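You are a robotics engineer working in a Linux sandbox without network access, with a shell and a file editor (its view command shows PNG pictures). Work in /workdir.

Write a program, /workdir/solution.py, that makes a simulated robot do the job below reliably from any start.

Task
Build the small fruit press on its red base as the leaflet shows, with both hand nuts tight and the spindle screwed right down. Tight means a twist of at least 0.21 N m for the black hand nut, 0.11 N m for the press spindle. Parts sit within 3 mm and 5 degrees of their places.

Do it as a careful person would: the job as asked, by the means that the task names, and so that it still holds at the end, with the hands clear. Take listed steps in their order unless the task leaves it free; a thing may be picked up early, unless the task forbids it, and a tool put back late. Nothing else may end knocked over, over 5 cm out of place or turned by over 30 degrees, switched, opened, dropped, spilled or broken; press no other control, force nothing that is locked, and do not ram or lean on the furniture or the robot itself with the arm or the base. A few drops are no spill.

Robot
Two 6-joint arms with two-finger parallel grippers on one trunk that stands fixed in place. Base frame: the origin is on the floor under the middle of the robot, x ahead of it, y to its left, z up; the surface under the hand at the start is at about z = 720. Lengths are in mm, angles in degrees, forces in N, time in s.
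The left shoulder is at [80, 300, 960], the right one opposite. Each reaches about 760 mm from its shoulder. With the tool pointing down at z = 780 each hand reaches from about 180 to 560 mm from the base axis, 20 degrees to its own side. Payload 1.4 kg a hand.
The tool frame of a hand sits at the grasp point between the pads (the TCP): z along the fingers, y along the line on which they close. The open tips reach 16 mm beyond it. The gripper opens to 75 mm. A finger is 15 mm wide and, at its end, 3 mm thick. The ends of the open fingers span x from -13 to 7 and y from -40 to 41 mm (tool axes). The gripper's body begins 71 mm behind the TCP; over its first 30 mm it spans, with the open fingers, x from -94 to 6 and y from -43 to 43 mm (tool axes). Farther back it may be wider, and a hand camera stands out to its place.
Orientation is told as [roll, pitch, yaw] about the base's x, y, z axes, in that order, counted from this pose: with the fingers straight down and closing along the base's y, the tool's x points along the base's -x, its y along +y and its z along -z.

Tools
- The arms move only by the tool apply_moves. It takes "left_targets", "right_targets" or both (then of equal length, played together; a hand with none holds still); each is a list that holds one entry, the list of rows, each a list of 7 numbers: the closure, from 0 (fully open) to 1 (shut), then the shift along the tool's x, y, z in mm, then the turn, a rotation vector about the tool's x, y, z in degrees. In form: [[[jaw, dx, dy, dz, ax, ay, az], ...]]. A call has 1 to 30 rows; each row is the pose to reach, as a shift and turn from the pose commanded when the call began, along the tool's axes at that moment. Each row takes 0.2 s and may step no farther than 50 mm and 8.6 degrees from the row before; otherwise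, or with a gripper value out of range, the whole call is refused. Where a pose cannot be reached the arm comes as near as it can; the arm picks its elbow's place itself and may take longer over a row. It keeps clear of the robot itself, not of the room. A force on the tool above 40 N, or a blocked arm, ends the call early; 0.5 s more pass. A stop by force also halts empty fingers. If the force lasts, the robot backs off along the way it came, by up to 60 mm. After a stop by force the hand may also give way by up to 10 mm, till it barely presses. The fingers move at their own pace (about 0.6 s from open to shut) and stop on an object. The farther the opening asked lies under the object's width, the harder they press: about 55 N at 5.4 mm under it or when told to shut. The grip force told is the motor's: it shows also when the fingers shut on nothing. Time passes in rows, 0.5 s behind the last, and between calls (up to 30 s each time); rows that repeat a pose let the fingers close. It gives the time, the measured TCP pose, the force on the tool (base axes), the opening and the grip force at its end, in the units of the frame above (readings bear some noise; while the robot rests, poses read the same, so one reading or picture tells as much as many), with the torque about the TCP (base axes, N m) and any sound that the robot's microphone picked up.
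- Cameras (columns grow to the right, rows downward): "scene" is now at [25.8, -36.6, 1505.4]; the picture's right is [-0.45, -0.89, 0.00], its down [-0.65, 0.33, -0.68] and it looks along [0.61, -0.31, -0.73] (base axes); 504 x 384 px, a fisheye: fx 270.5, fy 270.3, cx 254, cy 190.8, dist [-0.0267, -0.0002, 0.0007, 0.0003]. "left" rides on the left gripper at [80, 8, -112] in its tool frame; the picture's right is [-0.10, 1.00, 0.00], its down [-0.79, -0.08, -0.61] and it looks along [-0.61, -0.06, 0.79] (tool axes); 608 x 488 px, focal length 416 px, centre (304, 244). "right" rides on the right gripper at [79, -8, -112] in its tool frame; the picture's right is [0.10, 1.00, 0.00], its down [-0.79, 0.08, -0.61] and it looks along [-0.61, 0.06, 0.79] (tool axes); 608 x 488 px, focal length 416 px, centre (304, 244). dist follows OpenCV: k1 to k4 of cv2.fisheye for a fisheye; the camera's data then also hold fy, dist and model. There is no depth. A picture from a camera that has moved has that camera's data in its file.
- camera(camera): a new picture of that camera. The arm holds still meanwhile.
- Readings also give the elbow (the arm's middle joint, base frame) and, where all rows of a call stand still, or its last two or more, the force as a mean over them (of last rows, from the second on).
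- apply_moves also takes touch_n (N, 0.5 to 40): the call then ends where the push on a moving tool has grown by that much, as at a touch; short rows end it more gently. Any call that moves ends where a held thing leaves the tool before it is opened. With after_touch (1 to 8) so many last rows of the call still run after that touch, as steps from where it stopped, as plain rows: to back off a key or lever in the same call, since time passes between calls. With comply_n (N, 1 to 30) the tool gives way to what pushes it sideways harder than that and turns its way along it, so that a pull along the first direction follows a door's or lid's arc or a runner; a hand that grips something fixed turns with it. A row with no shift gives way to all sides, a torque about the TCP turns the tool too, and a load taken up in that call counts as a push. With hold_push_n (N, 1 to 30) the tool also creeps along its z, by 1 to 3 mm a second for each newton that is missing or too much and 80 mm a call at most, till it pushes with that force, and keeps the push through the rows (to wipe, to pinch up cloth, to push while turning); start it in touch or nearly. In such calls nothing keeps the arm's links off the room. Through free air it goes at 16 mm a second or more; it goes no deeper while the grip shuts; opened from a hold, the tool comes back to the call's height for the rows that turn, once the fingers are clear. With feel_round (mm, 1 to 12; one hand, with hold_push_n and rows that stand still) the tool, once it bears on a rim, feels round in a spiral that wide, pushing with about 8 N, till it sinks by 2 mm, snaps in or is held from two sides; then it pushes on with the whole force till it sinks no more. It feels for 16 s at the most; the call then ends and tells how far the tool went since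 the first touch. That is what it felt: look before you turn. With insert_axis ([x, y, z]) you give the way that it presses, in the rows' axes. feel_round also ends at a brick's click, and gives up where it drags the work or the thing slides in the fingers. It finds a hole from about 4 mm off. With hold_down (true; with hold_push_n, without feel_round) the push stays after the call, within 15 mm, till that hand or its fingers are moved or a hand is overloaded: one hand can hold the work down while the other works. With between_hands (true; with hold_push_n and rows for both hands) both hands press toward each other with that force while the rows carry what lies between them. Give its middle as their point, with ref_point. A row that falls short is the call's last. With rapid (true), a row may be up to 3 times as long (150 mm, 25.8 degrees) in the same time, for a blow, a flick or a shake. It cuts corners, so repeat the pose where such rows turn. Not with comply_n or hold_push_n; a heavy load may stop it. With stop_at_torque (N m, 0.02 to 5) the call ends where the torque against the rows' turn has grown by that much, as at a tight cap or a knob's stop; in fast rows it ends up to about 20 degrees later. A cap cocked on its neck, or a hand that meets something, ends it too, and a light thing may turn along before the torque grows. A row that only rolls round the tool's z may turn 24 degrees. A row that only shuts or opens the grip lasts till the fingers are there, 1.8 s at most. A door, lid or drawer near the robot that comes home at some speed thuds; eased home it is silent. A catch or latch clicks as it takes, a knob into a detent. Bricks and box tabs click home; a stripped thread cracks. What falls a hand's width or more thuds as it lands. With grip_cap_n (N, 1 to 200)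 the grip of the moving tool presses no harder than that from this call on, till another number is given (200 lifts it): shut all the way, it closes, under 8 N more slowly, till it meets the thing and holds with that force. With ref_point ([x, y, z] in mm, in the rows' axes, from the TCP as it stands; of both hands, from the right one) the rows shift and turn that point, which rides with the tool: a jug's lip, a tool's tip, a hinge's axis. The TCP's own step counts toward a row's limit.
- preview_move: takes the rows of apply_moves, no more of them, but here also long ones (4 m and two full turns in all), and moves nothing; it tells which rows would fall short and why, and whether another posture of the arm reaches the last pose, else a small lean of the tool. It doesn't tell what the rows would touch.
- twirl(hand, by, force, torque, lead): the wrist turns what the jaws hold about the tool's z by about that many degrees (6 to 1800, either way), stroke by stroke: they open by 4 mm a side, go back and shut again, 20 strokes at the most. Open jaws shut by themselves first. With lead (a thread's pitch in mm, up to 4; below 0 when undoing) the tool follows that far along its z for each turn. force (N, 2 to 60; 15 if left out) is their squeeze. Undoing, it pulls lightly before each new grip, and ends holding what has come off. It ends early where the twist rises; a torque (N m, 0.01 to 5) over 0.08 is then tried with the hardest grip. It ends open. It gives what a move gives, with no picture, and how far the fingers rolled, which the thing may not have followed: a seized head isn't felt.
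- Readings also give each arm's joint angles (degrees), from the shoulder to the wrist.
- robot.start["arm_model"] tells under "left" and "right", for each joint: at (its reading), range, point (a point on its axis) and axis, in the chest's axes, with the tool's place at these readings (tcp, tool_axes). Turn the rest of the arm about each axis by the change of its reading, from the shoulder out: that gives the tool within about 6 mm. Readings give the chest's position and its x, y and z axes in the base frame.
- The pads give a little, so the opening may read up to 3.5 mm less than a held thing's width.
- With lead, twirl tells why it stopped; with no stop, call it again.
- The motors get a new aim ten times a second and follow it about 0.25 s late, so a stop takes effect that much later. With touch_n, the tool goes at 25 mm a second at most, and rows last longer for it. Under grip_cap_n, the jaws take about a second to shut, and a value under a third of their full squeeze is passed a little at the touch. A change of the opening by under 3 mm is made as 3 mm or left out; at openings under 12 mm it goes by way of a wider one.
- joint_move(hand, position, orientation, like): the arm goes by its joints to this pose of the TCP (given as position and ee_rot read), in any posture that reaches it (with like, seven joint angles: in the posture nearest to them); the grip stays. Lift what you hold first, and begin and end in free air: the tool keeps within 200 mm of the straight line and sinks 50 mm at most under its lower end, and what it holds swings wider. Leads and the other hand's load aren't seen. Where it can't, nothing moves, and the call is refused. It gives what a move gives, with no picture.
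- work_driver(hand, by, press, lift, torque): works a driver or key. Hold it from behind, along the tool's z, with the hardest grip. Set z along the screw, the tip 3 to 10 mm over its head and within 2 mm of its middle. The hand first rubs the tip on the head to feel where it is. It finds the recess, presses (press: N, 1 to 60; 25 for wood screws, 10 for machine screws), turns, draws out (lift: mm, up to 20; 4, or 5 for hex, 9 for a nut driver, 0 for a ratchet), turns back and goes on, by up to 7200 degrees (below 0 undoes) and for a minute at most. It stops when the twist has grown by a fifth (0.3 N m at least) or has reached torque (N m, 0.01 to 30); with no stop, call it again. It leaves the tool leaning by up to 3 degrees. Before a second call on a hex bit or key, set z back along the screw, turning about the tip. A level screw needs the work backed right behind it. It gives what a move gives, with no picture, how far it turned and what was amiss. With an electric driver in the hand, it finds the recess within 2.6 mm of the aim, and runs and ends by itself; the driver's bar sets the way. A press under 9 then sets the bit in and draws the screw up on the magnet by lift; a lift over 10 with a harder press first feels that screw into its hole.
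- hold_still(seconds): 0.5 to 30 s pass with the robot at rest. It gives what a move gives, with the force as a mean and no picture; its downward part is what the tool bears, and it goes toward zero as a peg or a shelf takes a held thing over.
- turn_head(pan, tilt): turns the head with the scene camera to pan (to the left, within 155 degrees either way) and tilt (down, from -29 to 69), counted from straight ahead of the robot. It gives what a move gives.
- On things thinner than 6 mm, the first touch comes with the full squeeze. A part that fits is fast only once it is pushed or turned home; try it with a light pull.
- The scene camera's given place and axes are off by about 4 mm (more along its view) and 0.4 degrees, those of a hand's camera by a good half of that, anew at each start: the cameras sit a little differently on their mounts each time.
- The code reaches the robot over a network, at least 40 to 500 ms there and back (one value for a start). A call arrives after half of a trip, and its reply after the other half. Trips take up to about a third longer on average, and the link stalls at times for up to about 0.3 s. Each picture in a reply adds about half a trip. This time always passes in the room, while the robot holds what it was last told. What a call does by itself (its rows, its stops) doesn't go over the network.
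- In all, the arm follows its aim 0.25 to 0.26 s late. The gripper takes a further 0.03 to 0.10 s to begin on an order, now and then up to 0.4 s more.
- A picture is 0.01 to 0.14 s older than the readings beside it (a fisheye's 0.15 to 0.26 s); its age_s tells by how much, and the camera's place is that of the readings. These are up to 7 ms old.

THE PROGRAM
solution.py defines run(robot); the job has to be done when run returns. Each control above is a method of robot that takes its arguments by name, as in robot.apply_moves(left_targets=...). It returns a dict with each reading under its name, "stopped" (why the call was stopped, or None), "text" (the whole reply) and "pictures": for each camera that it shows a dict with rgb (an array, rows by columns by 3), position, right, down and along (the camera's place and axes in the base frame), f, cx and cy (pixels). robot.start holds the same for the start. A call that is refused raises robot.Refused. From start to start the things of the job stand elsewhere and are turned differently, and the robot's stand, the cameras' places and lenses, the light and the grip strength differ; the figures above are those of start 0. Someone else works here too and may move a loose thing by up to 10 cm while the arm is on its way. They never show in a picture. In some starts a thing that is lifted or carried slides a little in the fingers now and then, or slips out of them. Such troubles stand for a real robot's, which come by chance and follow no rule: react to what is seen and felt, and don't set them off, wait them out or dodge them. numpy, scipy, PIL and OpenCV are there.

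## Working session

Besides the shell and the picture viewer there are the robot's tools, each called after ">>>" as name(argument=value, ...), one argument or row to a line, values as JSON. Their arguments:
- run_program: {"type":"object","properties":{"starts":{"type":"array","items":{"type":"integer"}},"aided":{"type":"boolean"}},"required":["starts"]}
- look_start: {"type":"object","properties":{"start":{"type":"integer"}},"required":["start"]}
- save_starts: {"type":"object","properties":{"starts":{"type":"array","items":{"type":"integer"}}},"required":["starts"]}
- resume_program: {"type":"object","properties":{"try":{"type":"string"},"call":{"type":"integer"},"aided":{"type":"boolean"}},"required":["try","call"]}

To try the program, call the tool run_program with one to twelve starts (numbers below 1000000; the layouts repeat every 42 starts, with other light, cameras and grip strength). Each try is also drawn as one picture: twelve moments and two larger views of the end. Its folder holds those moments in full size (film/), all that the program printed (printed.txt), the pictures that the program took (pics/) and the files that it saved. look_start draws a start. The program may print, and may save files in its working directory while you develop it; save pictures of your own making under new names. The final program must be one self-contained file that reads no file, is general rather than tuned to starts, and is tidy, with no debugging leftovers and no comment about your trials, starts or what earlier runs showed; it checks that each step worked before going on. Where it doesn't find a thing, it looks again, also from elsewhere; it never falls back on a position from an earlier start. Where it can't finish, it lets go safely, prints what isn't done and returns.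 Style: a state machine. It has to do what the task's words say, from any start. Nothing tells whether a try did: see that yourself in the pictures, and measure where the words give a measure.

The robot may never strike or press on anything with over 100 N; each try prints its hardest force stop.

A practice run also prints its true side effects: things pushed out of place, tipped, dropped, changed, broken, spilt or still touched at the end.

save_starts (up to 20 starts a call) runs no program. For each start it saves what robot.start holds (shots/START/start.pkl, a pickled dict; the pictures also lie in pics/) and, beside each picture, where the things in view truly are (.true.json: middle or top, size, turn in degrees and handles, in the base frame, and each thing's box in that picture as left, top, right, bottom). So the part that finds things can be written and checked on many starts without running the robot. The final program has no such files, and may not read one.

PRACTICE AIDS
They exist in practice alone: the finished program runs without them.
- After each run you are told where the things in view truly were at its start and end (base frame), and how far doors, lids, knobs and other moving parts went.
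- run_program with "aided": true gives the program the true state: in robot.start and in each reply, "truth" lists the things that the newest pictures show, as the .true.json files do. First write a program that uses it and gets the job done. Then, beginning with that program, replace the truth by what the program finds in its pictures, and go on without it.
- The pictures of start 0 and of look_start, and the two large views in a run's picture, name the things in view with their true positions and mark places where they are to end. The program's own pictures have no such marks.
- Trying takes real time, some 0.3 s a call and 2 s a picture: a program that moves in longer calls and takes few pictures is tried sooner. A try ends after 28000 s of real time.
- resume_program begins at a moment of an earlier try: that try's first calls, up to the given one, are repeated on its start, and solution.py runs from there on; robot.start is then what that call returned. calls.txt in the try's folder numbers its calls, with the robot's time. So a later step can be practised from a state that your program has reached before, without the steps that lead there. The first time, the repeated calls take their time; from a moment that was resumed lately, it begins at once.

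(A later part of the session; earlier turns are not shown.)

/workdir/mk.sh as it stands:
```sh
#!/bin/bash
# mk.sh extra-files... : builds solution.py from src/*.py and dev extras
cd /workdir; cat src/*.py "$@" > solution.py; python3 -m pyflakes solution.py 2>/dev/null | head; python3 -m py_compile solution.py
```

```bash
cd /workdir; cat src/g_plan.py src/h_hand.py
```

```text
# ---------------------------------------------------------------- ways to hold the parts

HALVES = (0, 180)
ROUND = tuple(range(0, 360, 12))
APPROACH_PLAY = 12.0
FINGERTIP = np.array([1.0, 0, 15.5])


class Grip:
    """The fingertips go depth beyond a point of the part and close along the part's y, turned by yaw.

    They let go by opening spare more than the width. Steep tilts and long levers are worth avoiding.
    """

    def __init__(self, point, depth, yaw, width, spare, tilt):
        rotation = heading(yaw, tilt)
        self.frame = pose(np.asarray(point, float) - rotation @ (FINGERTIP - depth * Z), rotation)
        self.tilt, self.width, self.spare = tilt, width, spare
        self.cost = 0.06 * tilt + 0.04 * point[2] + 0.25 * max(tilt + point[2] / 2 - 68, 0)


class Kind:
    """A sort of part: its shape, the turns that leave it the same, and its grips.

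    It is lifted straight by lift where it is taken, and lowered straight by drop to its seat.
    If it misses the seat's opening by more than play, it comes to rest rim above the seat.
    In the fingers it may sag sideways by about sag degrees.
    """

    def __init__(self, shape, turns, holds, lift, drop, rim, play, sag=0.3):
        self.shape, self.turns, self.lift, self.drop, self.rim, self.play = shape, turns, lift, drop, rim, play
        self.sag = sag
        self.grips = [Grip(*hold, tilt) for hold in holds for tilt in range(0, 55, 5)]


STAVE_HOLDS = [((0, 0, 92), 8, 0, 31, 4), ((0, 0, 72), 9, 0, 31, 4), ((0, 0, 86), 9, 90, 12, 6), ((0, 0, 72), 9, 90, 12, 6)]
KINDS = {
    "stave": Kind(make_stave(), HALVES, STAVE_HOLDS, 70, 100, 22.3, (1.4, 0.3)),
    "hoop": Kind(make_hoop(), ROUND, [((0, 68.6, 5), 0, yaw, 16, 6) for yaw in HALVES], 30, 40, 17, (2, 2), 3),
    "plunger": Kind(make_plunger(), ROUND, [((0, 0, 116), 8, 0, 28, 10)], 30, 115, 23, (2, 2)),
    "cap": Kind(make_cap(), ROUND, [((0, 0, 7), 3, 0, 30, 10)], 25, 25, 9.7, (1, 1)),
    "crossbar": Kind(make_bar(), HALVES, [((0, 0, 9), 4, 0, 34, 10)], 30, 40, 25.6, (0.9, 0.9)),
    "nut": Kind(make_nut(), ROUND, [((0, 0, 13), 6, 0, 32, 10)], 25, 25, 8.3, (1, 1)),
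    "spindle": Kind(make_spindle(), HALVES, [((0, 0, HANDLE), 8, 0, 28, 10)], 40, 40, 22.7, (0.5, 0.5)),
}


def rate_holds(arm, frames, grips, rise, ignore, extra=0.0):
    """How well the arm can hold the part at each frame with each grip, there and raised by rise."""
    merits = np.full((len(frames), len(grips)), -np.inf)
    tools = np.array([[frame @ grip.frame for grip in grips] for frame in frames])
    facing = wrap(np.degrees(np.arctan2(-tools[..., 0, 1], tools[..., 1, 1])) - arm.bearing(frames[0][:3, 3]))
    rows, columns = np.nonzero(np.abs(facing) < 112)
    joints, slack = arm.reach(tools[rows, columns])
    slack = np.minimum(slack, arm.reach(pose(rise * Z) @ tools[rows, columns])[1])
    openings, costs = np.array([(grip.width + grip.spare + extra, grip.cost) for grip in grips])[columns].T
    for opening in set(openings[slack > 3]):
        some = (slack > 3) & (openings == opening)
        room = arm.clearance(joints[some], opening, ignore, laden=False)
        merits[rows[some], columns[some]] = (0.7 * np.minimum(room, 8) + 3 * np.minimum(room - 2, 0) - costs[some]
                                             + 0.3 * np.minimum(slack[some], 18)
                                             - 0.015 * np.abs(facing[rows[some], columns[some]]))
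    return merits


def spun(frame, turns):
    return [frame @ upright(0, 0, 0, turn) for turn in turns]


class Plan:
    """Which arm takes a thing by which grip, how the thing is turned for that, its seat, and how far
    the arm can turn it clockwise there."""

    def __init__(self, merit, arm, thing, grip, turn, seat, sweep):
        self.merit, self.arm, self.thing, self.grip = merit, arm, thing, grip
        self.turn, self.seat, self.sweep = turn, seat, sweep


def rate_picks(arm, thing):
    kind = KINDS[thing.name]
    return rate_holds(arm, spun(thing.frame, kind.turns), kind.grips, kind.lift, [thing], APPROACH_PLAY)


def rate_places(arm, thing, seats, ignore=()):
    kind = KINDS[thing.name]
    merits = rate_holds(arm, seats, kind.grips, kind.drop, [thing, *ignore])
    return seats, merits, np.zeros(merits.shape)


def rate_turns(arm, thing, seat):
    """Rates the thing's turns on a thread by how far the arm can go on turning it from each."""
    kind, point = KINDS[thing.name], seat[:3, 3]
    seats = spun(upright(*point, arm.bearing(point)), range(80, -81, -10))
    possible = rate_holds(arm, seats, kind.grips, kind.drop, [thing]) > -9
    sweeps = 10.0 * np.array([np.cumprod(possible[first:], 0).sum(0) - 1 for first in range(len(seats))])
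    return seats, np.where(sweeps >= 60, 0.1 * sweeps - [grip.cost for grip in kind.grips], -np.inf), sweeps


def best_plan(arm, thing, picks, seats, places, sweeps):
    kind = KINDS[thing.name]
    total = picks.max(0) + places.max(0)
    grip = total.argmax()
    seat = places[:, grip].argmax()
    return Plan(total[grip], arm, thing, kind.grips[grip], kind.turns[picks[:, grip].argmax()], seats[seat],
                sweeps[seat, grip])


def best_of(plans):
    return max(plans, key=lambda plan: plan.merit)


def plan_move(arms, thing, rate):
    """The best way for one of the arms to bring the thing to one of the places that rate(arm) tells."""
    return best_of(best_plan(arm, thing, rate_picks(arm, thing), *rate(arm)) for arm in arms)


def plan_strokes(arms, thing, seat):
    """The best way for one of the arms to go on turning a thing that is on its thread."""
    free = np.zeros((1, len(KINDS[thing.name].grips)))
    return best_of(best_plan(arm, thing, free, *rate_turns(arm, thing, seat)) for arm in arms)


def plan_relay(arms, thing, rate, spots):
    """The best way to bring the thing to one of the spots, from which an arm can take it further."""
    plans = []
    for spot in spots:
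        plan = plan_move(arms, thing, lambda arm: rate_places(arm, thing, spun(spot, KINDS[thing.name].turns)))
        here, thing.frame = thing.frame, plan.seat
        plan.merit = min(plan.merit, plan_move(arms, thing, rate).merit)
        thing.frame = here
        plans.append(plan)
    return best_of(plans)


def plan_staves(arms, staves, pockets):
    """Shares out the staves among the pockets, which are filled in the given order; a plan for each pocket."""
    room, kind = arms[0].room, KINDS["stave"]
    picks = [[rate_picks(arm, stave) for arm in arms] for stave in staves]
    present, table = list(room.things), []
    for pocket in pockets:
        places = [rate_places(arm, staves[0], spun(pocket, HALVES), staves) for arm in arms]
        table.append([best_of(best_plan(arm, stave, pick, *place) for arm, pick, place in zip(arms, own, places))
                      for stave, own in zip(staves, picks)])
        room.things.append(Thing("stave", kind.shape, pocket))
    room.things[:] = present
    merits = np.maximum([[plan.merit for plan in row] for row in table], -1000)
    return [table[i][j] for i, j in zip(*linear_sum_assignment(merits, maximize=True))]


# ---------------------------------------------------------------- taking and placing

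def fit_thing(arm, view, thing, sigma, reach=0):
    """Fits a thing that stands in the room; reach is how many pixels from its known place it is sought."""
    placed = inv(arm.eye) @ thing.frame
    fit = Fit(view, [thing.shape], lambda x: [placed @ twist(x)], sigma, arm.screens([thing]))
    if reach:
        fit.search(reach)
        fit.refine((3, 2))
    fit.refine()
    LOG('  fit', thing.name, fit.x, fit.found, fit.share)
    SHOW(thing.name, view, fit)
    return fit


def update(arm, view, thing, sigma, reach=0):
    fit = fit_thing(arm, view, thing, sigma, reach)
    if fit.found[0] < 15 or fit.share[0] < 0.68:
        raise Trouble(f"the {thing.name} is not where it was")
    thing.frame = thing.frame @ twist(fit.x)


def look_at_load(arm, view):
    """Measures how the load lies in the hand, where it may have slid down and tipped."""
    hand, screens, sag = inv(arm.calibration.mount), arm.screens([arm.load]), KINDS[arm.load.name].sag

    def about(held, sigma):
        return Fit(view, [arm.load.shape], lambda x: [hand @ twist(x) @ held], sigma, screens)

    fit = about(arm.as_taken, [1.5, 0.4, 1.5, sag, 1.5, 0.25]).refine((5, 3, 2, 1.2, 0.8, 0.6))
    wide = about(arm.as_taken, [8, 0.4, 15, sag, 6, 0.25])
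    wide.search(2, [(*(-down * arm.as_taken[:3, 2]), roll, tip, 0) for down in range(-8, 25, 2) for tip in range(-9, 10, 3)
                    for roll in range(-2 * int(sag), 2 * int(sag) + 1, 2)])
    slid = about(twist(wide.x) @ arm.as_taken, [2.5, 0.4, 2.5, sag, 3, 0.25]).refine((3, 2, 1.2, 0.8, 0.6))
    LOG('  load', arm.load.name, fit.x, fit.found, fit.share, 'wide', wide.x + slid.x, slid.found, slid.share, 'op', arm.opening)
    if slid.found[0] > fit.found[0] + 4 and slid.share[0] > fit.share[0] + 0.08:
        arm.in_hand = arm.as_taken = inv(hand) @ slid.scene(slid.x)[0]
        LOG('SLID'); SHOW('load', view, slid)
    else:
        arm.in_hand = twist(fit.x) @ arm.as_taken
        SHOW('load', view, fit)


def grips(arm, grip):
    return grip.width - 4.5 < arm.opening < grip.width + 2.5


def take(plan):
    arm, thing, grip = plan.arm, plan.thing, plan.grip
    thing.frame = thing.frame @ upright(0, 0, 0, plan.turn)
    arm.set_opening(grip.width + grip.spare + APPROACH_PLAY)
    backs = np.array([thing.frame @ grip.frame @ pose((0, 0, -back)) for back in (110, 90, 70, 50)])
    joints, slack = arm.reach(backs)
    arm.travel(backs[((slack > 2) & (arm.clearance(joints) > 8)).argmax()])
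    update(arm, arm.look(), thing, [10, 10, 2, 0.7, 0.7, 3], 25)
    arm.go(thing.frame @ grip.frame @ pose((0, 0, -38)))
    update(arm, arm.look(), thing, [2.5, 2.5, 2, 0.5, 0.5, 1], 6)
    arm.settle(thing.frame @ grip.frame, 1.0, 12)
    error = untwist(inv(arm.tool) @ thing.frame @ grip.frame)
    LOG('  grasp err', untwist(inv(thing.frame @ grip.frame) @ arm.tool))
    arm.set_opening(0, grip_cap_n=200)
    LOG('  opening', arm.opening)
    if not grips(arm, grip):
        raise Trouble(f"the fingers missed the {thing.name}")
    arm.load = thing
    arm.in_hand = arm.as_taken = twist(error * (1, 0, 1, 0, 1, 0)) @ inv(grip.frame)
    arm.go(arm.column(arm.tool, 30), 10)
    LOG('  lifted', arm.tool[:3, 3], arm.opening, arm.force)


def offset_from(arm, seat):
    """Where the load is, in its seat's axes."""
    return untwist(inv(seat) @ arm.tool @ arm.in_hand)


def holding_at(arm, seat, offset):
    """The tool's frame that puts the load at this offset, a shift with or without a turn, from its seat."""
    return seat @ twist(np.r_[offset, 0, 0, 0]) @ inv(arm.in_hand)


def hover(arm, seat, height):
    """Brings the load to this height over its seat and lines it up by the camera. Gives the last view."""
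    arm.travel(arm.column(holding_at(arm, seat, height * Z), 6))
    for _ in range(3):
        view = arm.look()
        look_at_load(arm, view)
        arm.sight_base(view)
        rise = offset_from(arm, seat)[2]
        LOG('  hover', offset_from(arm, seat))
        if rise < height + 25:
            return view
        arm.settle(holding_at(arm, seat, rise * Z), 1.2)
        arm.go(holding_at(arm, seat, (height + 6) * Z), 7)
    raise Trouble(f"the {arm.load.name} does not come down to its place")


def cross_check(arm, helper, seat):
    """Lets the other hand's camera see how the load stands over the base."""
    arm.load.frame, origin = arm.tool @ arm.in_hand, arm.load.frame
    helper.travel(helper.lookout(seat[:3, 3] + 50 * helper.outward * Y, -10 * helper.outward, 35, 280))
    view = helper.look()
    if helper.sight_base(view):
        fit = fit_thing(helper, view, arm.load, [2, 2, 1.5, 0.7, 0.7, 0.7])
        if fit.share[0] > 0.65:
            arm.bias = arm.load.frame @ twist(fit.x) @ inv(arm.load.frame) @ arm.bias
    helper.park()
    arm.load.frame = origin


class Opening:
    """Where an opening may lie about its supposed place, given the landings that missed it."""

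    MARKS = np.linspace(-4, 4, 41)

    def __init__(self, play):
        self.play = play
        self.odds = (2 + self.MARKS[:, None] ** 2 + self.MARKS ** 2) ** -2.5

    def hits(self, places, axis, blur):
        return 1 / (1 + np.exp((np.abs(np.subtract.outer(places, self.MARKS)) - self.play[axis]) / blur))

    def aim(self):
        chance = self.hits(self.MARKS, 0, 0.3) @ self.odds @ self.hits(self.MARKS, 1, 0.3)
        return self.MARKS[list(np.unravel_index(chance.argmax(), chance.shape))]

    def missed(self, place):
        self.odds *= 1 - 0.9 * np.outer(self.hits(place[0], 0, 0.18), self.hits(place[1], 1, 0.18))


def bear_on(arm, seat, offsets, forces):
    """Leads the load through offsets from its seat while its foot pushes with these forces, in the seat's axes."""
    arm.bear([holding_at(arm, seat, offset) for offset in offsets], arm.in_hand[:3, 3], np.dot(forces, seat[:3, :3].T))
    return offset_from(arm, seat)


def creep(arm, seat, step, force, end, lean=(0, 0, 0)):
    """Edges the load on by steps under a steady force, till it is at the end or goes no further."""
    here = first = offset_from(arm, seat)[:3]
    way, stalls = unit(step), 0
    while here @ way < end and stalls < 2:
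        anchor = np.where(force, here, first)
        offsets = [(*(anchor + share * step), *lean) for share in (0.5, 1, 1)]
        before, here = here, bear_on(arm, seat, offsets, force)[:3]
        stalls = 0 if (here - before) @ way > 0.25 * step @ way else stalls + 1
        LOG('   creep', here, arm.force)
    return here


def press(arm, seat):
    """Lowers the load, as it lies, till it bears on something. Tells how high it stays."""
    return creep(arm, seat, -4 * Z, -1.5 * Z, 6)[2]


def lift_to(arm, seat, offset):
    """Takes the load off what it bears on, and brings it to this offset in free air."""
    here = offset_from(arm, seat)
    if here[2] < offset[2] - 4:
        arm.go(holding_at(arm, seat, (*here[:2], offset[2], *here[3:])), 5, free=False)
    arm.settle(holding_at(arm, seat, offset), 1.0, 7, 2)


def peck(arm, seat, place, rim, rub=0.0):
    """Sets the load down lightly at this place, and rubs it to and fro along the seat's y with this force."""
    lift_to(arm, seat, (*place, rim + 7))
    rows = [(5, 0, 0), (2.5, 0, 0), (0, 0, 0), (-2, 0, 1), (-3.5, 0, 2)]
    if rub:
        rows += [(-3.5, share * rub, 3) for share in (0.5, 1, 1, 0, -1, -1, 0, 0.5, 0)]
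    return bear_on(arm, seat, [(*place, rim + rise) for rise, _, _ in rows], [(0, y, -z) for _, y, z in rows])


def insert(arm, seat, rub=0.0):
    """Tries the load on its seat's opening till it sinks in, and presses it home."""
    kind = KINDS[arm.load.name]
    opening = Opening(kind.play)
    for attempt in range(1, 25):
        aim = opening.aim()
        landing = peck(arm, seat, aim, kind.rim, rub * (attempt > 1))
        LOG('  peck', aim, landing, arm.force)
        height = press(arm, seat)
        if height < min(kind.rim - 6, 10):
            return
        if height > kind.rim + 8:
            raise Trouble(f"something lies in the way of the {arm.load.name}")
        opening.missed(aim)
        if attempt % 4 == 0 or height < kind.rim - 5:
            lift_to(arm, seat, (*aim, kind.rim + 8))
            look_at_load(arm, arm.look())
    raise Trouble(f"the {arm.load.name} does not go in")


def rock_in(arm, seat, across, way):
    """Sets the stave down leaning, so that one corner dips into the pocket, slides it along the seat's y
    till that corner meets the wall, and rights it. Tells if it has sunk in."""
    rim, lean, shove = KINDS["stave"].rim, -5.0 * way * X, 2.5 * way * Y - 3 * Z
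    lift_to(arm, seat, (across, -6 * way, rim + 8, *lean))
    LOG('  start', offset_from(arm, seat))
    rows = ((5.5, 0), (3, 0), (1, 0), (-1, 1), (-2, 2), (-2, 3))
    bear_on(arm, seat, [(across, -6 * way, rim + rise, *lean) for rise, _ in rows], [-force * Z for _, force in rows])
    corner = creep(arm, seat, 3 * way * Y, shove, 7, lean)
    if corner[1] * way >= 7:
        return False
    shares = np.linspace(0.2, 1, 5)
    landing = bear_on(arm, seat, [(*(corner + share * (way * Y - 4 * Z)), *(1 - share) * lean) for share in shares], shove)
    LOG('  righted', landing)
    return press(arm, seat) < rim - 12


def insert_stave(arm, seat):
    """Rocks the stave into its pocket. It slides forward or sideways: drawn backward, it would lift off."""
    forward = arm.tool[:3, 2] @ seat[:3, 1]
    for attempt, across in enumerate((0, 0, 2, -2, 1, -1, 4, -4, 3, -3, 0, 5.5, -5.5)):
        sunk = rock_in(arm, seat, across, np.sign(forward) if abs(forward) > 0.2 else (-1) ** attempt)
        LOG('  rock', attempt, offset_from(arm, seat), arm.force)
        if sunk:
            return
        lift_to(arm, seat, (KINDS["stave"].rim + 8) * Z)
        look_at_load(arm, arm.look())
    raise Trouble("the stave does not go in")


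def release(arm, grip):
    arm.relax()
    arm.load.frame = arm.tool @ arm.in_hand
    arm.load = None
    arm.set_opening(grip.width + grip.spare)
    arm.back_off()
def put_back(arm, grip):
    """Returns the load to where it was taken from."""
    origin = arm.load.frame
    hover(arm, origin, KINDS[arm.load.name].rim + 7)
    insert(arm, origin)
    release(arm, grip)
```

```bash
cd /workdir; cat src/i_screw.py src/j_survey.py
```

```text
# ---------------------------------------------------------------- screwing

NUT_PITCH = 1.5
NUT_TWIST = 0.42
SPINDLE_PITCH = 1.75
SPINDLE_TWIST = 0.22
THREAD_START = {"nut": 8.3, "spindle": 11.5}


def arc(start, end):
    return start + eased(int(abs(end - start) / 7.7) + 1) * (end - start)


def swing(arm, seat, held, height, start, end, free, **options):
    """Swings the hand about the seat's axis, where a part at this height lies in it as held tells."""
    frames = [seat @ upright(0, 0, height, angle) @ inv(held) for angle in arc(start, end)]
    arm.follow(arm.path_through(frames), free, **options)


def start_thread(arm, seat, sweep):
    """Sets the load on its thread, turns it under a light push, and tries with a light pull if it has taken."""
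    kind, start = KINDS[arm.load.name], THREAD_START[arm.load.name]
    opening, clear = Opening(kind.play), kind.rim + 10
    for _ in range(12):
        aim = opening.aim()
        axis = seat @ pose((*aim, 0))
        peck(arm, axis, (0, 0), kind.rim)
        height = press(arm, axis)
        LOG('  landed', aim, offset_from(arm, seat), arm.force)
        if height < start + 5:
            low = bear_on(arm, axis, [(0, 0, height - 2, 0, 0, angle) for angle in arc(0, -sweep)], -5 * Z)[2]
            swung = axis @ upright(0, 0, 0, -sweep)
            high = creep(arm, swung, 4 * Z, 1.5 * Z, low + 6)[2]
            LOG('  turned', low, 'pulled', offset_from(arm, swung), arm.force)
            if high < low + 5:
                return
            lift_to(arm, swung, clear * Z)
            swing(arm, axis, arm.in_hand, clear, -sweep, 0, True)
        lift_to(arm, axis, clear * Z)
        opening.missed(aim)
        look_at_load(arm, arm.look())
    raise Trouble(f"the {arm.load.name} does not take its thread")


def gauge(arm, thing, seat, height):
    """Looks how high the thing stands on its thread, and how a handle is turned. Gives None if it isn't seen."""
    thing.frame = seat @ pose(height * Z)
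    view = arm.look()
    arm.sight_base(view)
    placed, handle = inv(arm.eye) @ thing.frame, thing.name == "spindle"
    fit = Fit(view, [thing.shape], lambda x: [placed @ upright(*x)], [1, 1, 3, 90 if handle else 0.01], arm.screens([thing]))
    if handle:
        fit.search(14, [(0, 0, 0, yaw) for yaw in range(0, 180, 10)])
    fit.refine((4, 2.5, 1.5, 0.8, 0.6))
    LOG('  gauge', thing.name, fit.x, fit.found, fit.share, 'h', height + fit.x[2])
    SHOW(thing.name, view, fit)
    if fit.found[0] < 15 or fit.share[0] < 0.55:
        return None
    thing.frame = thing.frame @ upright(*fit.x)
    return height + fit.x[2]


def tighten(arm, seat, held, height):
    """Turns on in small steps for as long as the nut resists. Tells if it is tight."""
    arm.set_opening(0, grip_cap_n=200)
    start = offset = yaw_of(inv(seat) @ arm.tool @ held)
    twists = [0.0]
    while offset > start - 24 and (len(twists) < 3 or twists[-1] > 0.2):
        swing(arm, seat, held, height, offset, offset - 3, False)
        offset -= 3
        twists.append(arm.moment[2])
        LOG('  twist', start - offset, start - yaw_of(inv(seat) @ arm.tool @ held), arm.moment)
        if min(twists[-2:]) > NUT_TWIST:
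            return True
    return False


def run_nut_down(plan):
    """Turns a nut that has taken its thread stroke by stroke, till it is tight."""
    arm, nut, seat, grip = plan.arm, plan.thing, plan.seat, plan.grip
    held, height, middle = inv(grip.frame), nut.frame[2, 3] - seat[2, 3], -plan.sweep / 2
    arm.set_opening(grip.width + grip.spare)
    arm.travel(seat @ upright(0, 0, height, middle) @ grip.frame @ pose((0, 0, -35)))
    height = gauge(arm, nut, seat, height)
    if height is None:
        raise Trouble("the nut is not on its thread")
    arm.settle(seat @ upright(0, 0, height, middle) @ grip.frame, 1.0, 12)
    angle, tight = middle, False
    for stroke in range(1, 41):
        swing(arm, seat, held, height, angle, 0, True)
        if stroke % 4 == 0:
            height = gauge(arm, nut, seat, height) or height
        arm.set_opening(0, grip_cap_n=22)
        if not grips(arm, grip):
            raise Trouble("the fingers missed the nut")
        try:
            swing(arm, seat, held, height, 0, -plan.sweep, False, stop_at_torque=0.25)
            resists = height < -0.5
        except Stopped:
            resists = True
        angle = yaw_of(inv(seat) @ arm.tool @ held)
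        height = max(height + NUT_PITCH * angle / 360, -1)
        LOG('  stroke', stroke, angle, height, arm.moment, arm.opening)
        tight = resists and height < 2 and tighten(arm, seat, held, height)
        arm.relax()
        arm.set_opening(grip.width + grip.spare)
        angle = yaw_of(inv(seat) @ arm.tool @ held)
        if tight:
            break
    swing(arm, seat, held, height, angle, middle, True)
    arm.back_off(35)
    height = gauge(arm, nut, seat, height) or height
    if not tight or height > 2:
        raise Trouble("the nut does not get tight")


class Crank:
    """Drives the spindle's handle round with the closed fingertips of the arm that is best placed for it."""

    RADIUS = 29.0
    TIP = np.array([-1.0, 0, 13])

    def __init__(self, arms, spindle, seat):
        self.spindle, self.seat = spindle, seat
        self.height = spindle.frame[2, 3] - seat[2, 3]
        self.lean(*max(itertools.product(arms, range(20, 45, 5)), key=self.rate))

    def lean(self, arm, tilt):
        bearing = arm.bearing(self.seat[:3, 3])
        self.arm, self.rotation = arm, heading(bearing, tilt)
        self.near = bearing + 180
        self.centre = self.seat[:3, 3] + 2 * compass(bearing) + (HANDLE - 5) * Z

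    def rate(self, choice):
        self.lean(*choice)
        slack = self.arm.reach(np.array([self.frame(angle, rise, 42) for angle in range(0, 360, 45) for rise in (0, 50)]))[1]
        return min(slack.min(), 12) - 0.3 * abs(choice[1] - 30)

    def frame(self, angle, height, radius=RADIUS):
        return pose(self.centre + radius * compass(float(angle)) + height * Z - self.rotation @ self.TIP, self.rotation)

    @property
    def tip(self):
        return carry(self.arm.tool, self.TIP)

    @property
    def angle(self):
        x, y, _ = self.tip - self.centre
        return np.degrees(np.arctan2(y, x))

    def gauge(self):
        self.arm.travel(self.frame(self.near, self.height + 30))
        self.height = gauge(self.arm, self.spindle, self.seat, self.height)
        if self.height is None:
            raise Trouble("the spindle is not on its thread")

    def holds_against_push(self):
        """Pushes the handle on, harder and harder. Tells if it stands the twist that makes it tight."""
        start = self.angle
        for force in (4, 7, 10, 12, 14):
            way = compass(self.angle - 90)
            self.arm.bear([self.arm.tool] * 6, self.TIP, np.outer(np.minimum(np.arange(4, 10) / 6, 1), force * way))
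            felt = -self.arm.force @ way * np.linalg.norm((self.tip - self.seat[:3, 3])[:2]) / 1000
            LOG('  push', force, wrap(start - self.angle), self.tip - self.centre, self.arm.force, felt)
            if wrap(start - self.angle) > 22:
                return False
            if force >= 10 and felt > SPINDLE_TWIST:
                return True
        return False

    def turn(self):
        """Cranks till the handle stands fast. Tells if it did."""
        arm, tight = self.arm, False
        angle = self.near + wrap(yaw_of(self.spindle.frame) + 80 - self.near, 180)
        arm.settle(self.frame(angle, self.height + 25, 40), 1.5)
        arm.settle(self.frame(angle, self.height, 40), 1.5, 8)
        arm.go(self.frame(angle, self.height), 8)
        while self.height > -3 and not tight:
            stride = 180 if self.height > 3 else 90
            arm.follow(arm.path_through([self.frame(angle - gone, max(self.height, 0))
                                         for gone in np.arange(18, stride + 1, 18)]), False)
            angle -= stride
            self.height -= SPINDLE_PITCH * stride / 360
            LOG('  crank', wrap(angle - self.near), self.height, wrap(self.angle - angle), self.tip - self.centre, arm.force)
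            if wrap(self.angle - angle) > 35:
                tight = self.holds_against_push()
                angle = self.angle
                arm.go(self.frame(angle, max(self.height, 0)), 6, free=False)
        self.height = max(self.height, 0)
        for rise in (0, 30):
            arm.go(self.frame(angle + 25, self.height + rise, 38), 8, free=False)
        return tight


# ---------------------------------------------------------------- finding the parts on the table

CELL = 2.5
BOARD = 6.0
LOOKOUT = np.array([-5500.0, 0, 8300])
WAYS = np.vstack([compass(np.arange(0, 180, 22.5)), unit(compass(np.arange(0, 360, 45.0)) + Z), Z])
SURVEY_SPOTS = {"left": ((-130, 110), (70, 180), (-90, 300), (100, 290)),
                "right": ((-130, -90), (70, -150), (-80, -310), (90, -310))}


def dark(r, g, b):
    return g < 0.7


def red(r, g, b):
    return r > 1.6 * g


def yellow(r, g, b):
    return (b < 0.6 * g) & (g > 0.45) & (r < 2 * g)


def wooden(r, g, b):
    return (g > 0.3) & (r < 2.4 * g) & (r > 1.25 * b)


def standing(heights, yaws=(0,)):
    return [upright(0, 0, height, yaw) for height in heights for yaw in yaws]


APPEARANCE = {"crossbar": (red, standing([0], range(0, 180, 2))),
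              "hoop": (dark, standing([0])),
              "plunger": (wooden, standing([0])),
              "nut": (dark, standing([0, BOARD])),
              "spindle": (dark, standing([BOARD], range(0, 180, 12))),
              "cap": (yellow, standing([0, BOARD])),
              "stave": (wooden, standing([0], range(0, 180, 10)))}


def find_base(view):
    """The base's frame from a view of the head's camera, or None."""
    back = inv(view.told)
    fit = Fit(view, [make_base()], lambda x: [back @ upright(470 + x[0], x[1], TABLE, x[2])], [150, 150, 15])
    fit.search(30, [(x, y, yaw) for x in (-70, 70) for y in (-140, 0, 140) for yaw in range(-15, 16, 5)])
    fit.refine((1.5, 0.8, 0.6))
    LOG('find_base', fit.x, fit.found, fit.share)
    return view.told @ fit.scene(fit.x)[0] if fit.found[0] > 150 and fit.share[0] > 0.5 else None


class Shot:
    """A hand camera's view from a known place; hand is the screen that the gripper makes in it."""

    def __init__(self, view, eye, hand):
        self.view, self.eye, self.hand = view, eye, hand
        pixels = np.stack(np.meshgrid(np.arange(view.width), np.arange(view.height)), -1)
        self.rays = ((pixels - view.centre) / view.focal).astype(np.float32)
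        self.free = self.past_hand = self.past(*hand[:2])
        self.level = np.median(view.rgb[self.free > 0.5][:, 1])
        self.maps = {}

    def past(self, shape, frame):
        """The pixels that a shape at this frame, in the camera's, leaves free."""
        coarse = self.rays[2::4, 2::4]
        far = 900 * np.c_[coarse.reshape(-1, 2), np.ones(coarse.size // 2)]
        hidden = shape.hides(carry(inv(frame), far), inv(frame)[:3, 3], 2.5).reshape(coarse.shape[:2])
        return cv2.resize(1 - hidden.astype(np.float32), (self.view.width, self.view.height))

    def evidence(self, cue):
        """How much each free pixel shows a paint, or lies near an edge that runs in one of the WAYS."""
        if cue not in self.maps:
            if callable(cue):
                found = cue(*np.moveaxis(self.view.rgb / self.level, 2, 0)).astype(np.float32)
            else:
                x, y, z = (WAYS[cue] @ self.eye[:3, :3]).astype(np.float32)
                run = unit(np.stack([x, y]) - self.rays * z)
                found = self.view.edges(run[..., 1:], -run[..., :1])
            self.maps[cue] = np.uint8(255 * cv2.GaussianBlur(cv2.dilate(found, np.ones((3, 3))), (0, 0), 1.2))
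        return self.maps[cue] * (self.free / 255)

    def rectify(self, picture, corner, size):
        """The picture as it falls on a level grid with its first cell at this corner."""
        (fx, fy), (cx, cy), back = self.view.focal, self.view.centre, inv(self.eye)
        mapping = [[fx, 0, cx], [0, fy, cy], [0, 0, 1]] @ np.c_[CELL * back[:3, 1], CELL * back[:3, 0], carry(back, corner)]
        return cv2.warpPerspective(picture, mapping, size[::-1], flags=cv2.INTER_LINEAR | cv2.WARP_INVERSE_MAP)


def shoot(arm, spot, yaw):
    """Looks at a spot on the table from well above, if it can with the hand turned by about yaw."""
    arm.travel(arm.lookout(spot, yaw, 5, 390))
    view = arm.look()
    arm.sight_base(view)
    SHOT(arm)
    return Shot(view, arm.eye, arm.screens()[0])


def nudged(frame, x):
    return shifted(turned(frame, x[3] * Z, frame[:3, 3]), x[:3])


def overlap(shape, frame, thing):
    return (thing.shape.distance(carry(inv(thing.frame) @ frame, shape.points[::2])) < -2).mean() > 0.08


class Match:
    """A shape's frame, and how many of its visible samples lay on edges."""

    def __init__(self, frame, found, expected):
        self.frame = frame
        self.merit = found - 1.5 * (expected - found)
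        self.share = found / (expected + 12)


class Survey:
    """Seeks shapes over a grid of places on the table, in several shots at once."""

    SIZE, RIM = (216, 352), 60

    def __init__(self, room, shots):
        self.room, self.shots = room, shots
        self.corner = room.base.frame[:3, 3] + (-265, -520, 0)
        self.layers = {}

    def mask(self, thing):
        for shot in self.shots:
            shot.free = shot.free * shot.past(thing.shape, inv(shot.eye) @ thing.frame)

    def add(self, thing):
        self.room.add(thing)
        self.mask(thing)

    def layer(self, level, cue):
        """For each cell at this level, how well the shots agree on the cue."""
        if (level, cue) not in self.layers:
            grid = self.corner + CELL * np.array([-self.RIM, -self.RIM, level]), tuple(np.add(self.SIZE, 2 * self.RIM))
            total = sum(shot.rectify(shot.evidence(cue), *grid) for shot in self.shots)
            self.layers[level, cue] = total / (0.3 + sum(shot.rectify(shot.free, *grid) for shot in self.shots))
        return self.layers[level, cue]

    def support(self, points, cues):
        """For each cell, the mean evidence for the cues at these points about it."""
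        total = np.zeros(self.SIZE, np.float32)
        for (i, j, level), cue in zip(np.round(points / CELL).astype(int) + (self.RIM, self.RIM, 0), cues):
            total += self.layer(level, cue)[i:i + self.SIZE[0], j:j + self.SIZE[1]]
        return total / len(points)

    def scores(self, shape, paint, rest):
        eye = carry(inv(rest), LOOKOUT)
        points, sides = shape.seen_from(eye)
        seen = ~shape.hides(points, eye)
        ways = np.abs(shape.tangents[seen] @ rest[:3, :3].T @ WAYS.T).argmax(1)
        inner = carry(rest, (points + 2 * sides)[seen][::3])
        return self.support(carry(rest, points[seen]), ways) * (0.3 + self.support(inner, itertools.repeat(paint)))

    def candidates(self, shape, paint, rests, count):
        """The likeliest frames of the shape, leaving out the places of the things that are known."""
        best, choice = np.zeros(self.SIZE), np.zeros(self.SIZE, int)
        for index, rest in enumerate(rests):
            scores = self.scores(shape, paint, rest)
            choice[scores > best] = index
            best = np.maximum(best, scores)
        self.layers.clear()
        peaks = sorted(np.argwhere(best == cv2.dilate(best, np.ones((9, 9)))), key=lambda at: -best[tuple(at)])
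        frames = (pose(self.corner + CELL * np.array([i, j, 0])) @ rests[choice[i, j]] for i, j in peaks)
        return list(itertools.islice((frame for frame in frames if self.vacant(shape, frame)), count))

    def vacant(self, shape, frame):
        return not any(overlap(shape, frame, thing) for thing in self.room.things)

    def examine(self, shape, paint, frame, others=()):
        """Fits the shape in each shot, near this frame."""
        found, expected, painted, moves = 0, 0, 0, np.zeros(4)
        for shot in self.shots:
            back = inv(shot.eye)
            screens = [shot.hand] + [(thing.shape, back @ thing.frame, 1.5) for thing in (*self.room.things, *others)]
            fit = Fit(shot.view, [shape], lambda x: [back @ nudged(frame, x)], [2.5, 2.5, 1.5, 1.5], screens)
            trace = fit.traces()[0]
            if len(trace.points) >= 10:
                fit.refine((2.5, 1.2, 0.7))
                found, expected, moves = found + fit.found[0], expected + fit.expected[0], moves + fit.found[0] * fit.x
                inner = trace.pixels + (2.5 + trace.offsets(fit.scene(fit.x)[0]))[:, None] * trace.normals
                painted += fit.expected[0] * paint(*(shot.view.colours(inner) / shot.level).T).mean()
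        LOG('   exam', frame[:3, 3], yaw_of(frame), found, expected, found / (expected + 12), painted / max(expected, 1))
        return Match(nudged(frame, moves / max(found, 1)), found * (painted > 0.55 * expected), expected)

    def find_racks(self, former):
        """Finds the two racks, and the staves that stand in them."""
        full, rack, stave = make_full_rack(), make_rack(), KINDS["stave"].shape
        rated = []
        for frame in former + self.candidates(full, wooden, standing([0], range(-90, 90, 3)), 7):
            frame = self.examine(full, wooden, frame).frame
            frame[2, 3] = TABLE
            parts = [Thing("rack", rack, frame)] + [Thing("stave", stave, frame @ slot) for slot in SLOTS]
            matches = [self.examine(part.shape, wooden, part.frame, set(parts) - {part}) for part in parts]
            present = [0] + [index for index in range(1, 6) if matches[index].share > 0.64]
            rated.append((sum(matches[index].merit for index in present), [parts[index] for index in present]))
            LOG('  rack', frame[:3, 3], rated[-1][0], present)
        for merit, parts in sorted(rated, key=lambda pair: -pair[0]):
            if len(self.room.named("rack")) < 2 and merit > 0 and self.vacant(full, parts[0].frame):
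                for part in parts:
                    self.add(part)

    def find(self, name, count):
        shape, (paint, rests) = KINDS[name].shape, APPEARANCE[name]
        LOG('  find', name)
        matches = [self.examine(shape, paint, frame) for frame in self.candidates(shape, paint, rests, count + 4)]
        for match in sorted(matches, key=lambda match: -match.merit):
            if count and match.share > (0.76 if name == "stave" else 0.64) and self.vacant(shape, match.frame):
                self.add(Thing(name, shape, match.frame))
                count -= 1

    def take_stock(self, wanted):
        """Replaces the room's loose things by those that the shots show. Tells which wanted parts are missing."""
        room = self.room
        racks, holders = room.named("rack"), room.named("holder")
        room.things[:] = [thing for thing in room.things if thing.built]
        for shot in self.shots:
            shot.free = shot.past_hand
        for thing in room.things:
            self.mask(thing)
        if "stave" in wanted:
            self.find_racks([rack.frame for rack in racks])
        else:
            for rack in racks:
                self.add(rack)
        missing = []
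        for name in APPEARANCE:
            if wanted.count(name) > len(room.loose(name)):
                self.find(name, wanted.count(name) - len(room.loose(name)))
            missing += [name] * (wanted.count(name) - len(room.loose(name)))
        room.things += [Thing("holder", make_holder(), spindle.frame) for spindle in room.loose("spindle")] or holders
        return missing
```

```bash
cd /workdir; cat src/k_job.py
```

```text
# ---------------------------------------------------------------- the job

POCKET_ORDER = (36, -36, 108, -108, 180, 0, 72, -72, 144, -144)


class Step:
    """A part that is to go to a seat, in one of the given turns."""

    def __init__(self, name, seat, turns=()):
        self.name, self.seat, self.turns = name, seat, turns
        self.thing, self.tries = None, 0


def leaflet(base):
    steps = [Step("stave", base @ upright(0, 0, FLOOR, angle) @ pose(POCKET_RADIUS * X), HALVES) for angle in POCKET_ORDER]
    return steps + [Step("hoop", base @ pose((FLOOR + 82.7) * Z), range(0, 360, 36)),
                    Step("plunger", base @ pose(FLOOR * Z), ROUND),
                    Step("cap", base @ pose((FLOOR + STEM_TOP) * Z), ROUND),
                    Step("crossbar", base @ upright(0, 0, SHOULDER, 90), HALVES),
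                    Step("nut", base @ pose((0, POST, SHOULDER + BAR_HEIGHT))),
                    Step("nut", base @ pose((0, -POST, SHOULDER + BAR_HEIGHT))),
                    Step("spindle", base @ pose(170.3 * Z))]


class Job:
    """The state machine: each state does its work, checks it, and gives the next state."""

    def __init__(self, robot):
        self.robot, self.room = robot, Room()
        self.arms = [Arm(robot, side, self.room) for side in ("left", "right")]
        self.steps, self.troubles = [], []
        self.plan = self.failed = None

    def run(self, state):
        while state:
            LOG('STATE', state.__name__, 't', self.robot.t, 'call', self.robot.n)
            try:
                state = state()
            except (Trouble, self.robot.Refused) as trouble:
                LOG('TROUBLE', trouble)
                self.troubles.append(str(trouble))
                self.failed = self.failed if state == self.recover else state
                state = self.recover if len(self.troubles) < 16 else self.give_up

    @property
    def step(self):
        return self.steps[0]

    def other(self, arm):
        return self.arms[arm is self.arms[0]]

    def alone(self, arm):
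        self.other(arm).park()
        return arm

    def find_base(self):
        for arm in self.arms:
            arm.park()
        for pan, tilt in ((-5, 58), (10, 54), (-20, 54), (0, 46)):
            self.robot.turn_head(pan=pan, tilt=tilt)
            base = find_base(View(self.robot.camera(camera="scene")["pictures"]["scene"]))
            if base is not None:
                self.room.set_base(base)
                self.steps = leaflet(base)
                return self.calibrate
        self.troubles.append("the red base is not in sight")
        return self.give_up

    def calibrate(self):
        """First from above, then, once the parts' places are known, also from low down."""
        for arm in self.arms:
            self.alone(arm).calibrate(4 if self.room.clutter else 14)
        SAVE('cal', self.robot, self)
        return self.survey if self.room.clutter else self.choose

    def survey(self):
        """Looks over the table, again from other sides while a part is missing."""
        shots, step = [], self.step
        for yaw in (0, 40, -40):
            for arm in self.arms:
                self.alone(arm).set_opening(75)
                shots = shots[-12:] + [shoot(arm, carry(self.room.base.frame, (*spot, 0)), yaw) for spot in SURVEY_SPOTS[arm.side]]
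            missing = Survey(self.room, shots).take_stock([step.name for step in self.steps])
            STOCK(self, missing)
            if not missing:
                break
        if not self.room.loose(step.name):
            self.troubles.append(f"no {step.name} is in sight")
            return self.give_up
        first, self.room.clutter = self.room.clutter, 0.0
        return self.calibrate if first else self.choose

    def choose(self):
        if not self.steps:
            return self.finish
        step, parts = self.step, self.room.loose(self.step.name)
        if not parts:
            return self.survey
        if step.name == "stave":
            pockets = [step.seat for step in self.steps if step.name == "stave"]
            self.plan = plan_staves(self.arms, parts, pockets[:len(parts)])[0]
        elif step.turns:
            self.plan = plan_move(self.arms, parts[0], lambda arm: rate_places(arm, parts[0], spun(step.seat, step.turns)))
        else:
            self.plan = best_of(plan_move(self.arms, part, lambda arm: rate_turns(arm, part, step.seat)) for part in parts)
        p = self.plan
        LOG('MOVE', p.thing.name, p.arm.side, p.merit, p.grip.width, p.grip.tilt, p.thing.frame[:3, 3], p.seat[:3, 3], p.sweep)
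        if self.plan.merit < -40:
            raise Trouble(f"the {step.name} is out of reach")
        return self.fetch

    def fetch(self):
        self.alone(self.plan.arm)
        take(self.plan)
        return self.bring

    def bring(self):
        plan, name = self.plan, self.step.name
        self.step.tries += 1
        view = hover(plan.arm, plan.seat, KINDS[name].rim + 7)
        if name == "cap":
            plunger = self.room.named("plunger")[0]
            fit = fit_thing(plan.arm, view, plunger, [2, 2, 1, 0.3, 0.3, 0.01])
            if fit.share[0] > 0.6:
                plunger.frame = plunger.frame @ twist(fit.x)
                plan.seat = pose(carry(plunger.frame, STEM_TOP * Z), plan.seat[:3, :3])
        elif name == "crossbar":
            cross_check(plan.arm, self.other(plan.arm), plan.seat)
        return self.fit

    def fit(self):
        plan, name = self.plan, self.step.name
        if name in THREAD_START:
            start_thread(plan.arm, plan.seat, plan.sweep)
        elif name == "stave":
            insert_stave(plan.arm, plan.seat)
        else:
            insert(plan.arm, plan.seat, 3.0 * (name == "crossbar"))
        return self.let_go

    def let_go(self):
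        self.step.thing = self.plan.thing
        release(self.plan.arm, self.plan.grip)
        return self.after_placing()

    def after_placing(self):
        return {"nut": self.screw_nut, "spindle": self.screw_spindle}.get(self.step.name, self.check)

    def check(self):
        """Looks if the part sits right down on its seat. If it stands too high, it is set in anew."""
        plan, thing = self.plan, self.step.thing
        for yaw in (None, 0, 35, -35):
            if yaw is not None:
                plan.arm.travel(plan.arm.lookout(carry(plan.seat, thing.shape.points.mean(0)), yaw, 25, 260))
            view = plan.arm.look()
            plan.arm.sight_base(view)
            thing.frame = plan.seat
            fit = fit_thing(plan.arm, view, thing, [2, 2, 6, 2, 2, 2], 0 if yaw is None else 25)
            LOG('CHECK', thing.name, fit.x, fit.found, fit.share)
            if fit.found[0] >= 20 and fit.share[0] > 0.7:
                if np.abs(fit.x[:3]).max() < 3.5 and np.abs(fit.x[3:]).max() < 4:
                    return self.tick_off
                if yaw is not None:
                    thing.frame, plan.turn, self.step.thing = plan.seat @ twist(fit.x), 0, None
                    self.troubles.append(f"the {thing.name} does not sit right")
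                    return self.fetch if self.step.tries < 5 else self.give_up
        self.step.thing = None
        raise Trouble(f"the {thing.name} is not in its place")

    def screw_nut(self):
        self.plan = plan_strokes(self.arms, self.step.thing, self.step.seat)
        LOG('SCREW', self.plan.arm.side, self.plan.grip.tilt, self.plan.sweep)
        self.alone(self.plan.arm)
        run_nut_down(self.plan)
        return self.tick_off

    def screw_spindle(self):
        SAVE('crank', self.robot, self)
        crank = Crank(self.arms, self.step.thing, self.step.seat)
        self.alone(crank.arm).set_opening(0)
        crank.gauge()
        for _ in range(3):
            tight = crank.turn()
            crank.gauge()
            if tight and crank.height < 1.5:
                return self.tick_off
        raise Trouble("the spindle does not get tight")

    def tick_off(self):
        self.steps.pop(0).thing.built = True
        SAVE(f's{len(self.steps)}', self.robot, self)
        return self.choose

    def recover(self):
        """Frees the hands and picks the work up again where the state of things allows."""
        if not self.plan:
            return self.failed
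        arm = self.plan.arm
        if arm.load and not grips(arm, self.plan.grip):
            arm.load = None
        arm.relax()
        if arm.load:
            clear = KINDS[arm.load.name].rim + 8
            if self.failed == self.fit and creep(arm, self.plan.seat, 4 * Z, 1.5 * Z, clear)[2] < clear - 4:
                return self.let_go
            if self.step.tries % 3:
                return self.bring
            put_back(arm, self.plan.grip)
        for arm in self.arms:
            if arm.clearance(arm.joints)[0] < 15:
                arm.set_opening(max(arm.opening, self.plan.grip.width) + self.plan.grip.spare)
                arm.back_off()
        if not self.steps:
            return self.finish
        return self.after_placing() if self.step.thing else self.survey

    def give_up(self):
        """Puts back what is held, clears the hands away and tells what is left undone."""
        for arm in self.arms:
            for action in (lambda: arm.load and put_back(arm, self.plan.grip), arm.park):
                try:
                    action()
                except (Trouble, self.robot.Refused) as trouble:
                    self.troubles.append(str(trouble))
        print("Not done:", ", ".join(step.name for step in self.steps) or "the whole press")
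        print("Last troubles:", "; ".join(self.troubles[-3:]))

    def finish(self):
        for arm in self.arms:
            arm.park()
        print("The press is built.")
```

```bash
cd /workdir; ./mk.sh dev/devlog.py dev/j1.py; wc -l solution.py
```

```text
2210 solution.py
```

>>> run_program(
  starts=[16,17,18],
  aided=true,
)

```text
start 16: the program ran to its end; ended at 1101 s after 657 calls; force stops 0; side effects: none; picture: runs/031_start16/film.png
truly, at the start (base frame, mm): brass thrust cap middle [307.0, 232.0, 733.0], turned -94.0 degrees; oak stave middle [379.0, 109.0, 778.0], turned 0.0 degrees; oak stave middle [422.0, 109.0, 778.0], turned 0.0 degrees; iron hoop middle [431.0, -370.0, 730.0], turned -85.0 degrees; oak stave middle [465.0, 108.0, 778.0], turned 0.0 degrees; oak stave middle [508.0, 108.0, 778.0], turned 0.0 degrees; wooden plunger middle [589.0, -393.0, 789.0], turned -84.0 degrees; oak stave middle [369.0, -231.0, 778.0], turned -1.0 degrees; oak stave middle [412.0, -231.0, 778.0], turned -1.0 degrees; oak stave middle [551.0, 108.0, 778.0], turned 0.0 degrees; oak stave middle [455.0, -232.0, 778.0], turned -1.0 degrees; oak stave middle [498.0, -233.0, 778.0], turned -1.0 degrees; oak stave middle [326.0, -230.0, 778.0], turned -1.0 degrees; red crossbar middle [309.0, -42.0, 729.0], turned -96.0 degrees; black hand nut middle [366.0, 217.0, 736.0], turned -94.0 degrees; black hand nut middle [425.0, 237.0, 736.0], turned -94.0 degrees
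truly, at the end (base frame, mm): brass thrust cap middle [307.0, 232.0, 733.0], turned -94.0 degrees; oak stave middle [423.0, -20.0, 796.0], turned -36.0 degrees; oak stave middle [495.0, 2.0, 796.0], turned 72.0 degrees; iron hoop middle [431.0, -370.0, 730.0], turned -85.0 degrees; oak stave middle [456.0, 3.0, 796.0], turned 108.0 degrees; oak stave middle [358.0, -186.0, 743.0], turned -47.0 degrees; wooden plunger middle [589.0, -393.0, 789.0], turned -84.0 degrees; oak stave middle [527.0, -21.0, 796.0], turned 36.0 degrees; oak stave middle [527.0, -95.0, 796.0], turned -36.0 degrees; oak stave middle [411.0, -58.0, 796.0], turned 0.0 degrees; oak stave middle [539.0, -58.0, 796.0], turned 0.0 degrees; oak stave middle [455.0, -119.0, 796.0], turned 72.0 degrees; oak stave middle [495.0, -119.0, 796.0], turned -72.0 degrees; red crossbar middle [309.0, -42.0, 729.0], turned -96.0 degrees; black hand nut middle [366.0, 217.0, 736.0], turned -94.0 degrees; black hand nut middle [425.0, 237.0, 736.0], turned -94.0 degrees
Not done: stave, hoop, plunger, cap, crossbar, nut, nut, spindle
Last troubles: the stave does not go in; the stave is not in its place; no stave is in sight
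left 8 troubles 3

start 17: the program ran to its end; ended at 1662 s after 861 calls; force stops 0; side effects: none; picture: runs/031_start17/film.png
truly, at the start (base frame, mm): brass thrust cap middle [365.0, 250.0, 733.0], turned -94.0 degrees; oak stave middle [360.0, 141.0, 778.0], turned -2.0 degrees; oak stave middle [403.0, 140.0, 778.0], turned -2.0 degrees; iron hoop middle [360.0, -369.0, 730.0], turned -90.0 degrees; oak stave middle [446.0, 139.0, 778.0], turned -2.0 degrees; oak stave middle [489.0, 138.0, 778.0], turned -2.0 degrees; oak stave middle [355.0, -231.0, 778.0], turned 0.0 degrees; oak stave middle [398.0, -230.0, 778.0], turned 0.0 degrees; oak stave middle [532.0, 136.0, 778.0], turned -2.0 degrees; oak stave middle [441.0, -230.0, 778.0], turned 0.0 degrees; oak stave middle [484.0, -230.0, 778.0], turned 0.0 degrees; oak stave middle [312.0, -231.0, 778.0], turned 0.0 degrees; red crossbar middle [307.0, -35.0, 729.0], turned -96.0 degrees; black hand nut middle [424.0, 234.0, 736.0], turned -94.0 degrees; black hand nut middle [483.0, 254.0, 736.0], turned -94.0 degrees; press spindle middle [553.0, 237.0, 763.0], turned -94.0 degrees
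truly, at the end (base frame, mm): oak stave middle [423.0, -21.0, 796.0], turned -36.0 degrees; oak stave middle [527.0, -96.0, 796.0], turned -36.0 degrees; iron hoop middle [475.0, -57.0, 838.0], turned -41.0 degrees; oak stave middle [423.0, -96.0, 796.0], turned 36.0 degrees; oak stave middle [495.0, -119.0, 796.0], turned -72.0 degrees; wooden plunger middle [472.0, -59.0, 815.0], turned -81.0 degrees; oak stave middle [527.0, -20.0, 796.0], turned 36.0 degrees; oak stave middle [411.0, -58.0, 796.0], turned 0.0 degrees; red crossbar middle [474.0, -57.0, 904.0], turned -90.0 degrees; black hand nut middle [475.0, 47.0, 923.0], turned -50.0 degrees; black hand nut middle [475.0, -163.0, 923.0], turned -137.0 degrees; press spindle middle [474.0, -57.0, 928.0], turned -96.0 degrees; stem thermometer middle [398.0, -614.0, 762.0], turned -90.0 degrees; yellow heater middle [388.0, -532.0, 742.0], turned -90.0 degrees; incubator parts board middle [388.0, -602.0, 743.0], turned -90.0 degrees; blue filler stopper middle [356.0, -682.0, 736.0], turned -90.0 degrees
The press is built.
left 0 troubles 4

start 18: the program ran to its end; ended at 1191 s after 464 calls; force stops 0; side effects: none; picture: runs/031_start18/film.png
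truly, at the start (base frame, mm): brass thrust cap middle [424.0, 255.0, 733.0], turned -92.0 degrees; oak stave middle [325.0, 127.0, 778.0], turned -2.0 degrees; oak stave middle [368.0, 125.0, 778.0], turned -2.0 degrees; iron hoop middle [372.0, -382.0, 730.0], turned -101.0 degrees; oak stave middle [411.0, 123.0, 778.0], turned -2.0 degrees; oak stave middle [454.0, 121.0, 778.0], turned -2.0 degrees; wooden plunger middle [571.0, -388.0, 789.0], turned -108.0 degrees; oak stave middle [394.0, -243.0, 778.0], turned 5.0 degrees; oak stave middle [437.0, -239.0, 778.0], turned 5.0 degrees; oak stave middle [497.0, 119.0, 778.0], turned -2.0 degrees; oak stave middle [480.0, -235.0, 778.0], turned 5.0 degrees; oak stave middle [522.0, -231.0, 778.0], turned 5.0 degrees; oak stave middle [351.0, -246.0, 778.0], turned 5.0 degrees; red crossbar middle [310.0, -47.0, 729.0], turned -91.0 degrees; black hand nut middle [483.0, 241.0, 736.0], turned -92.0 degrees; black hand nut middle [542.0, 262.0, 736.0], turned -92.0 degrees
truly, at the end (base frame, mm): brass thrust cap middle [424.0, 255.0, 733.0], turned -92.0 degrees; oak stave middle [325.0, 127.0, 778.0], turned -2.0 degrees; oak stave middle [368.0, 125.0, 778.0], turned -2.0 degrees; iron hoop middle [372.0, -382.0, 730.0], turned -101.0 degrees; oak stave middle [411.0, 123.0, 778.0], turned -2.0 degrees; oak stave middle [454.0, 121.0, 778.0], turned -2.0 degrees; wooden plunger middle [571.0, -388.0, 789.0], turned -108.0 degrees; oak stave middle [489.0, -63.0, 764.0], turned 47.0 degrees; oak stave middle [437.0, -239.0, 778.0], turned 5.0 degrees; oak stave middle [497.0, 119.0, 778.0], turned -2.0 degrees; oak stave middle [479.0, -235.0, 778.0], turned 5.0 degrees; oak stave middle [522.0, -231.0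, 778.0], turned 5.0 degrees; oak stave middle [351.0, -247.0, 778.0], turned 5.0 degrees; red crossbar middle [310.0, -47.0, 729.0], turned -91.0 degrees; black hand nut middle [483.0, 241.0, 736.0], turned -92.0 degrees; black hand nut middle [542.0, 262.0, 736.0], turned -92.0 degrees
Not done: stave, stave, stave, stave, stave, stave, stave, stave, stave, stave, hoop, plunger, cap, crossbar, nut, nut, spindle
Last troubles: the stave is not where it was; the stave is not where it was; the stave is not where it was
left 17 troubles 16
```

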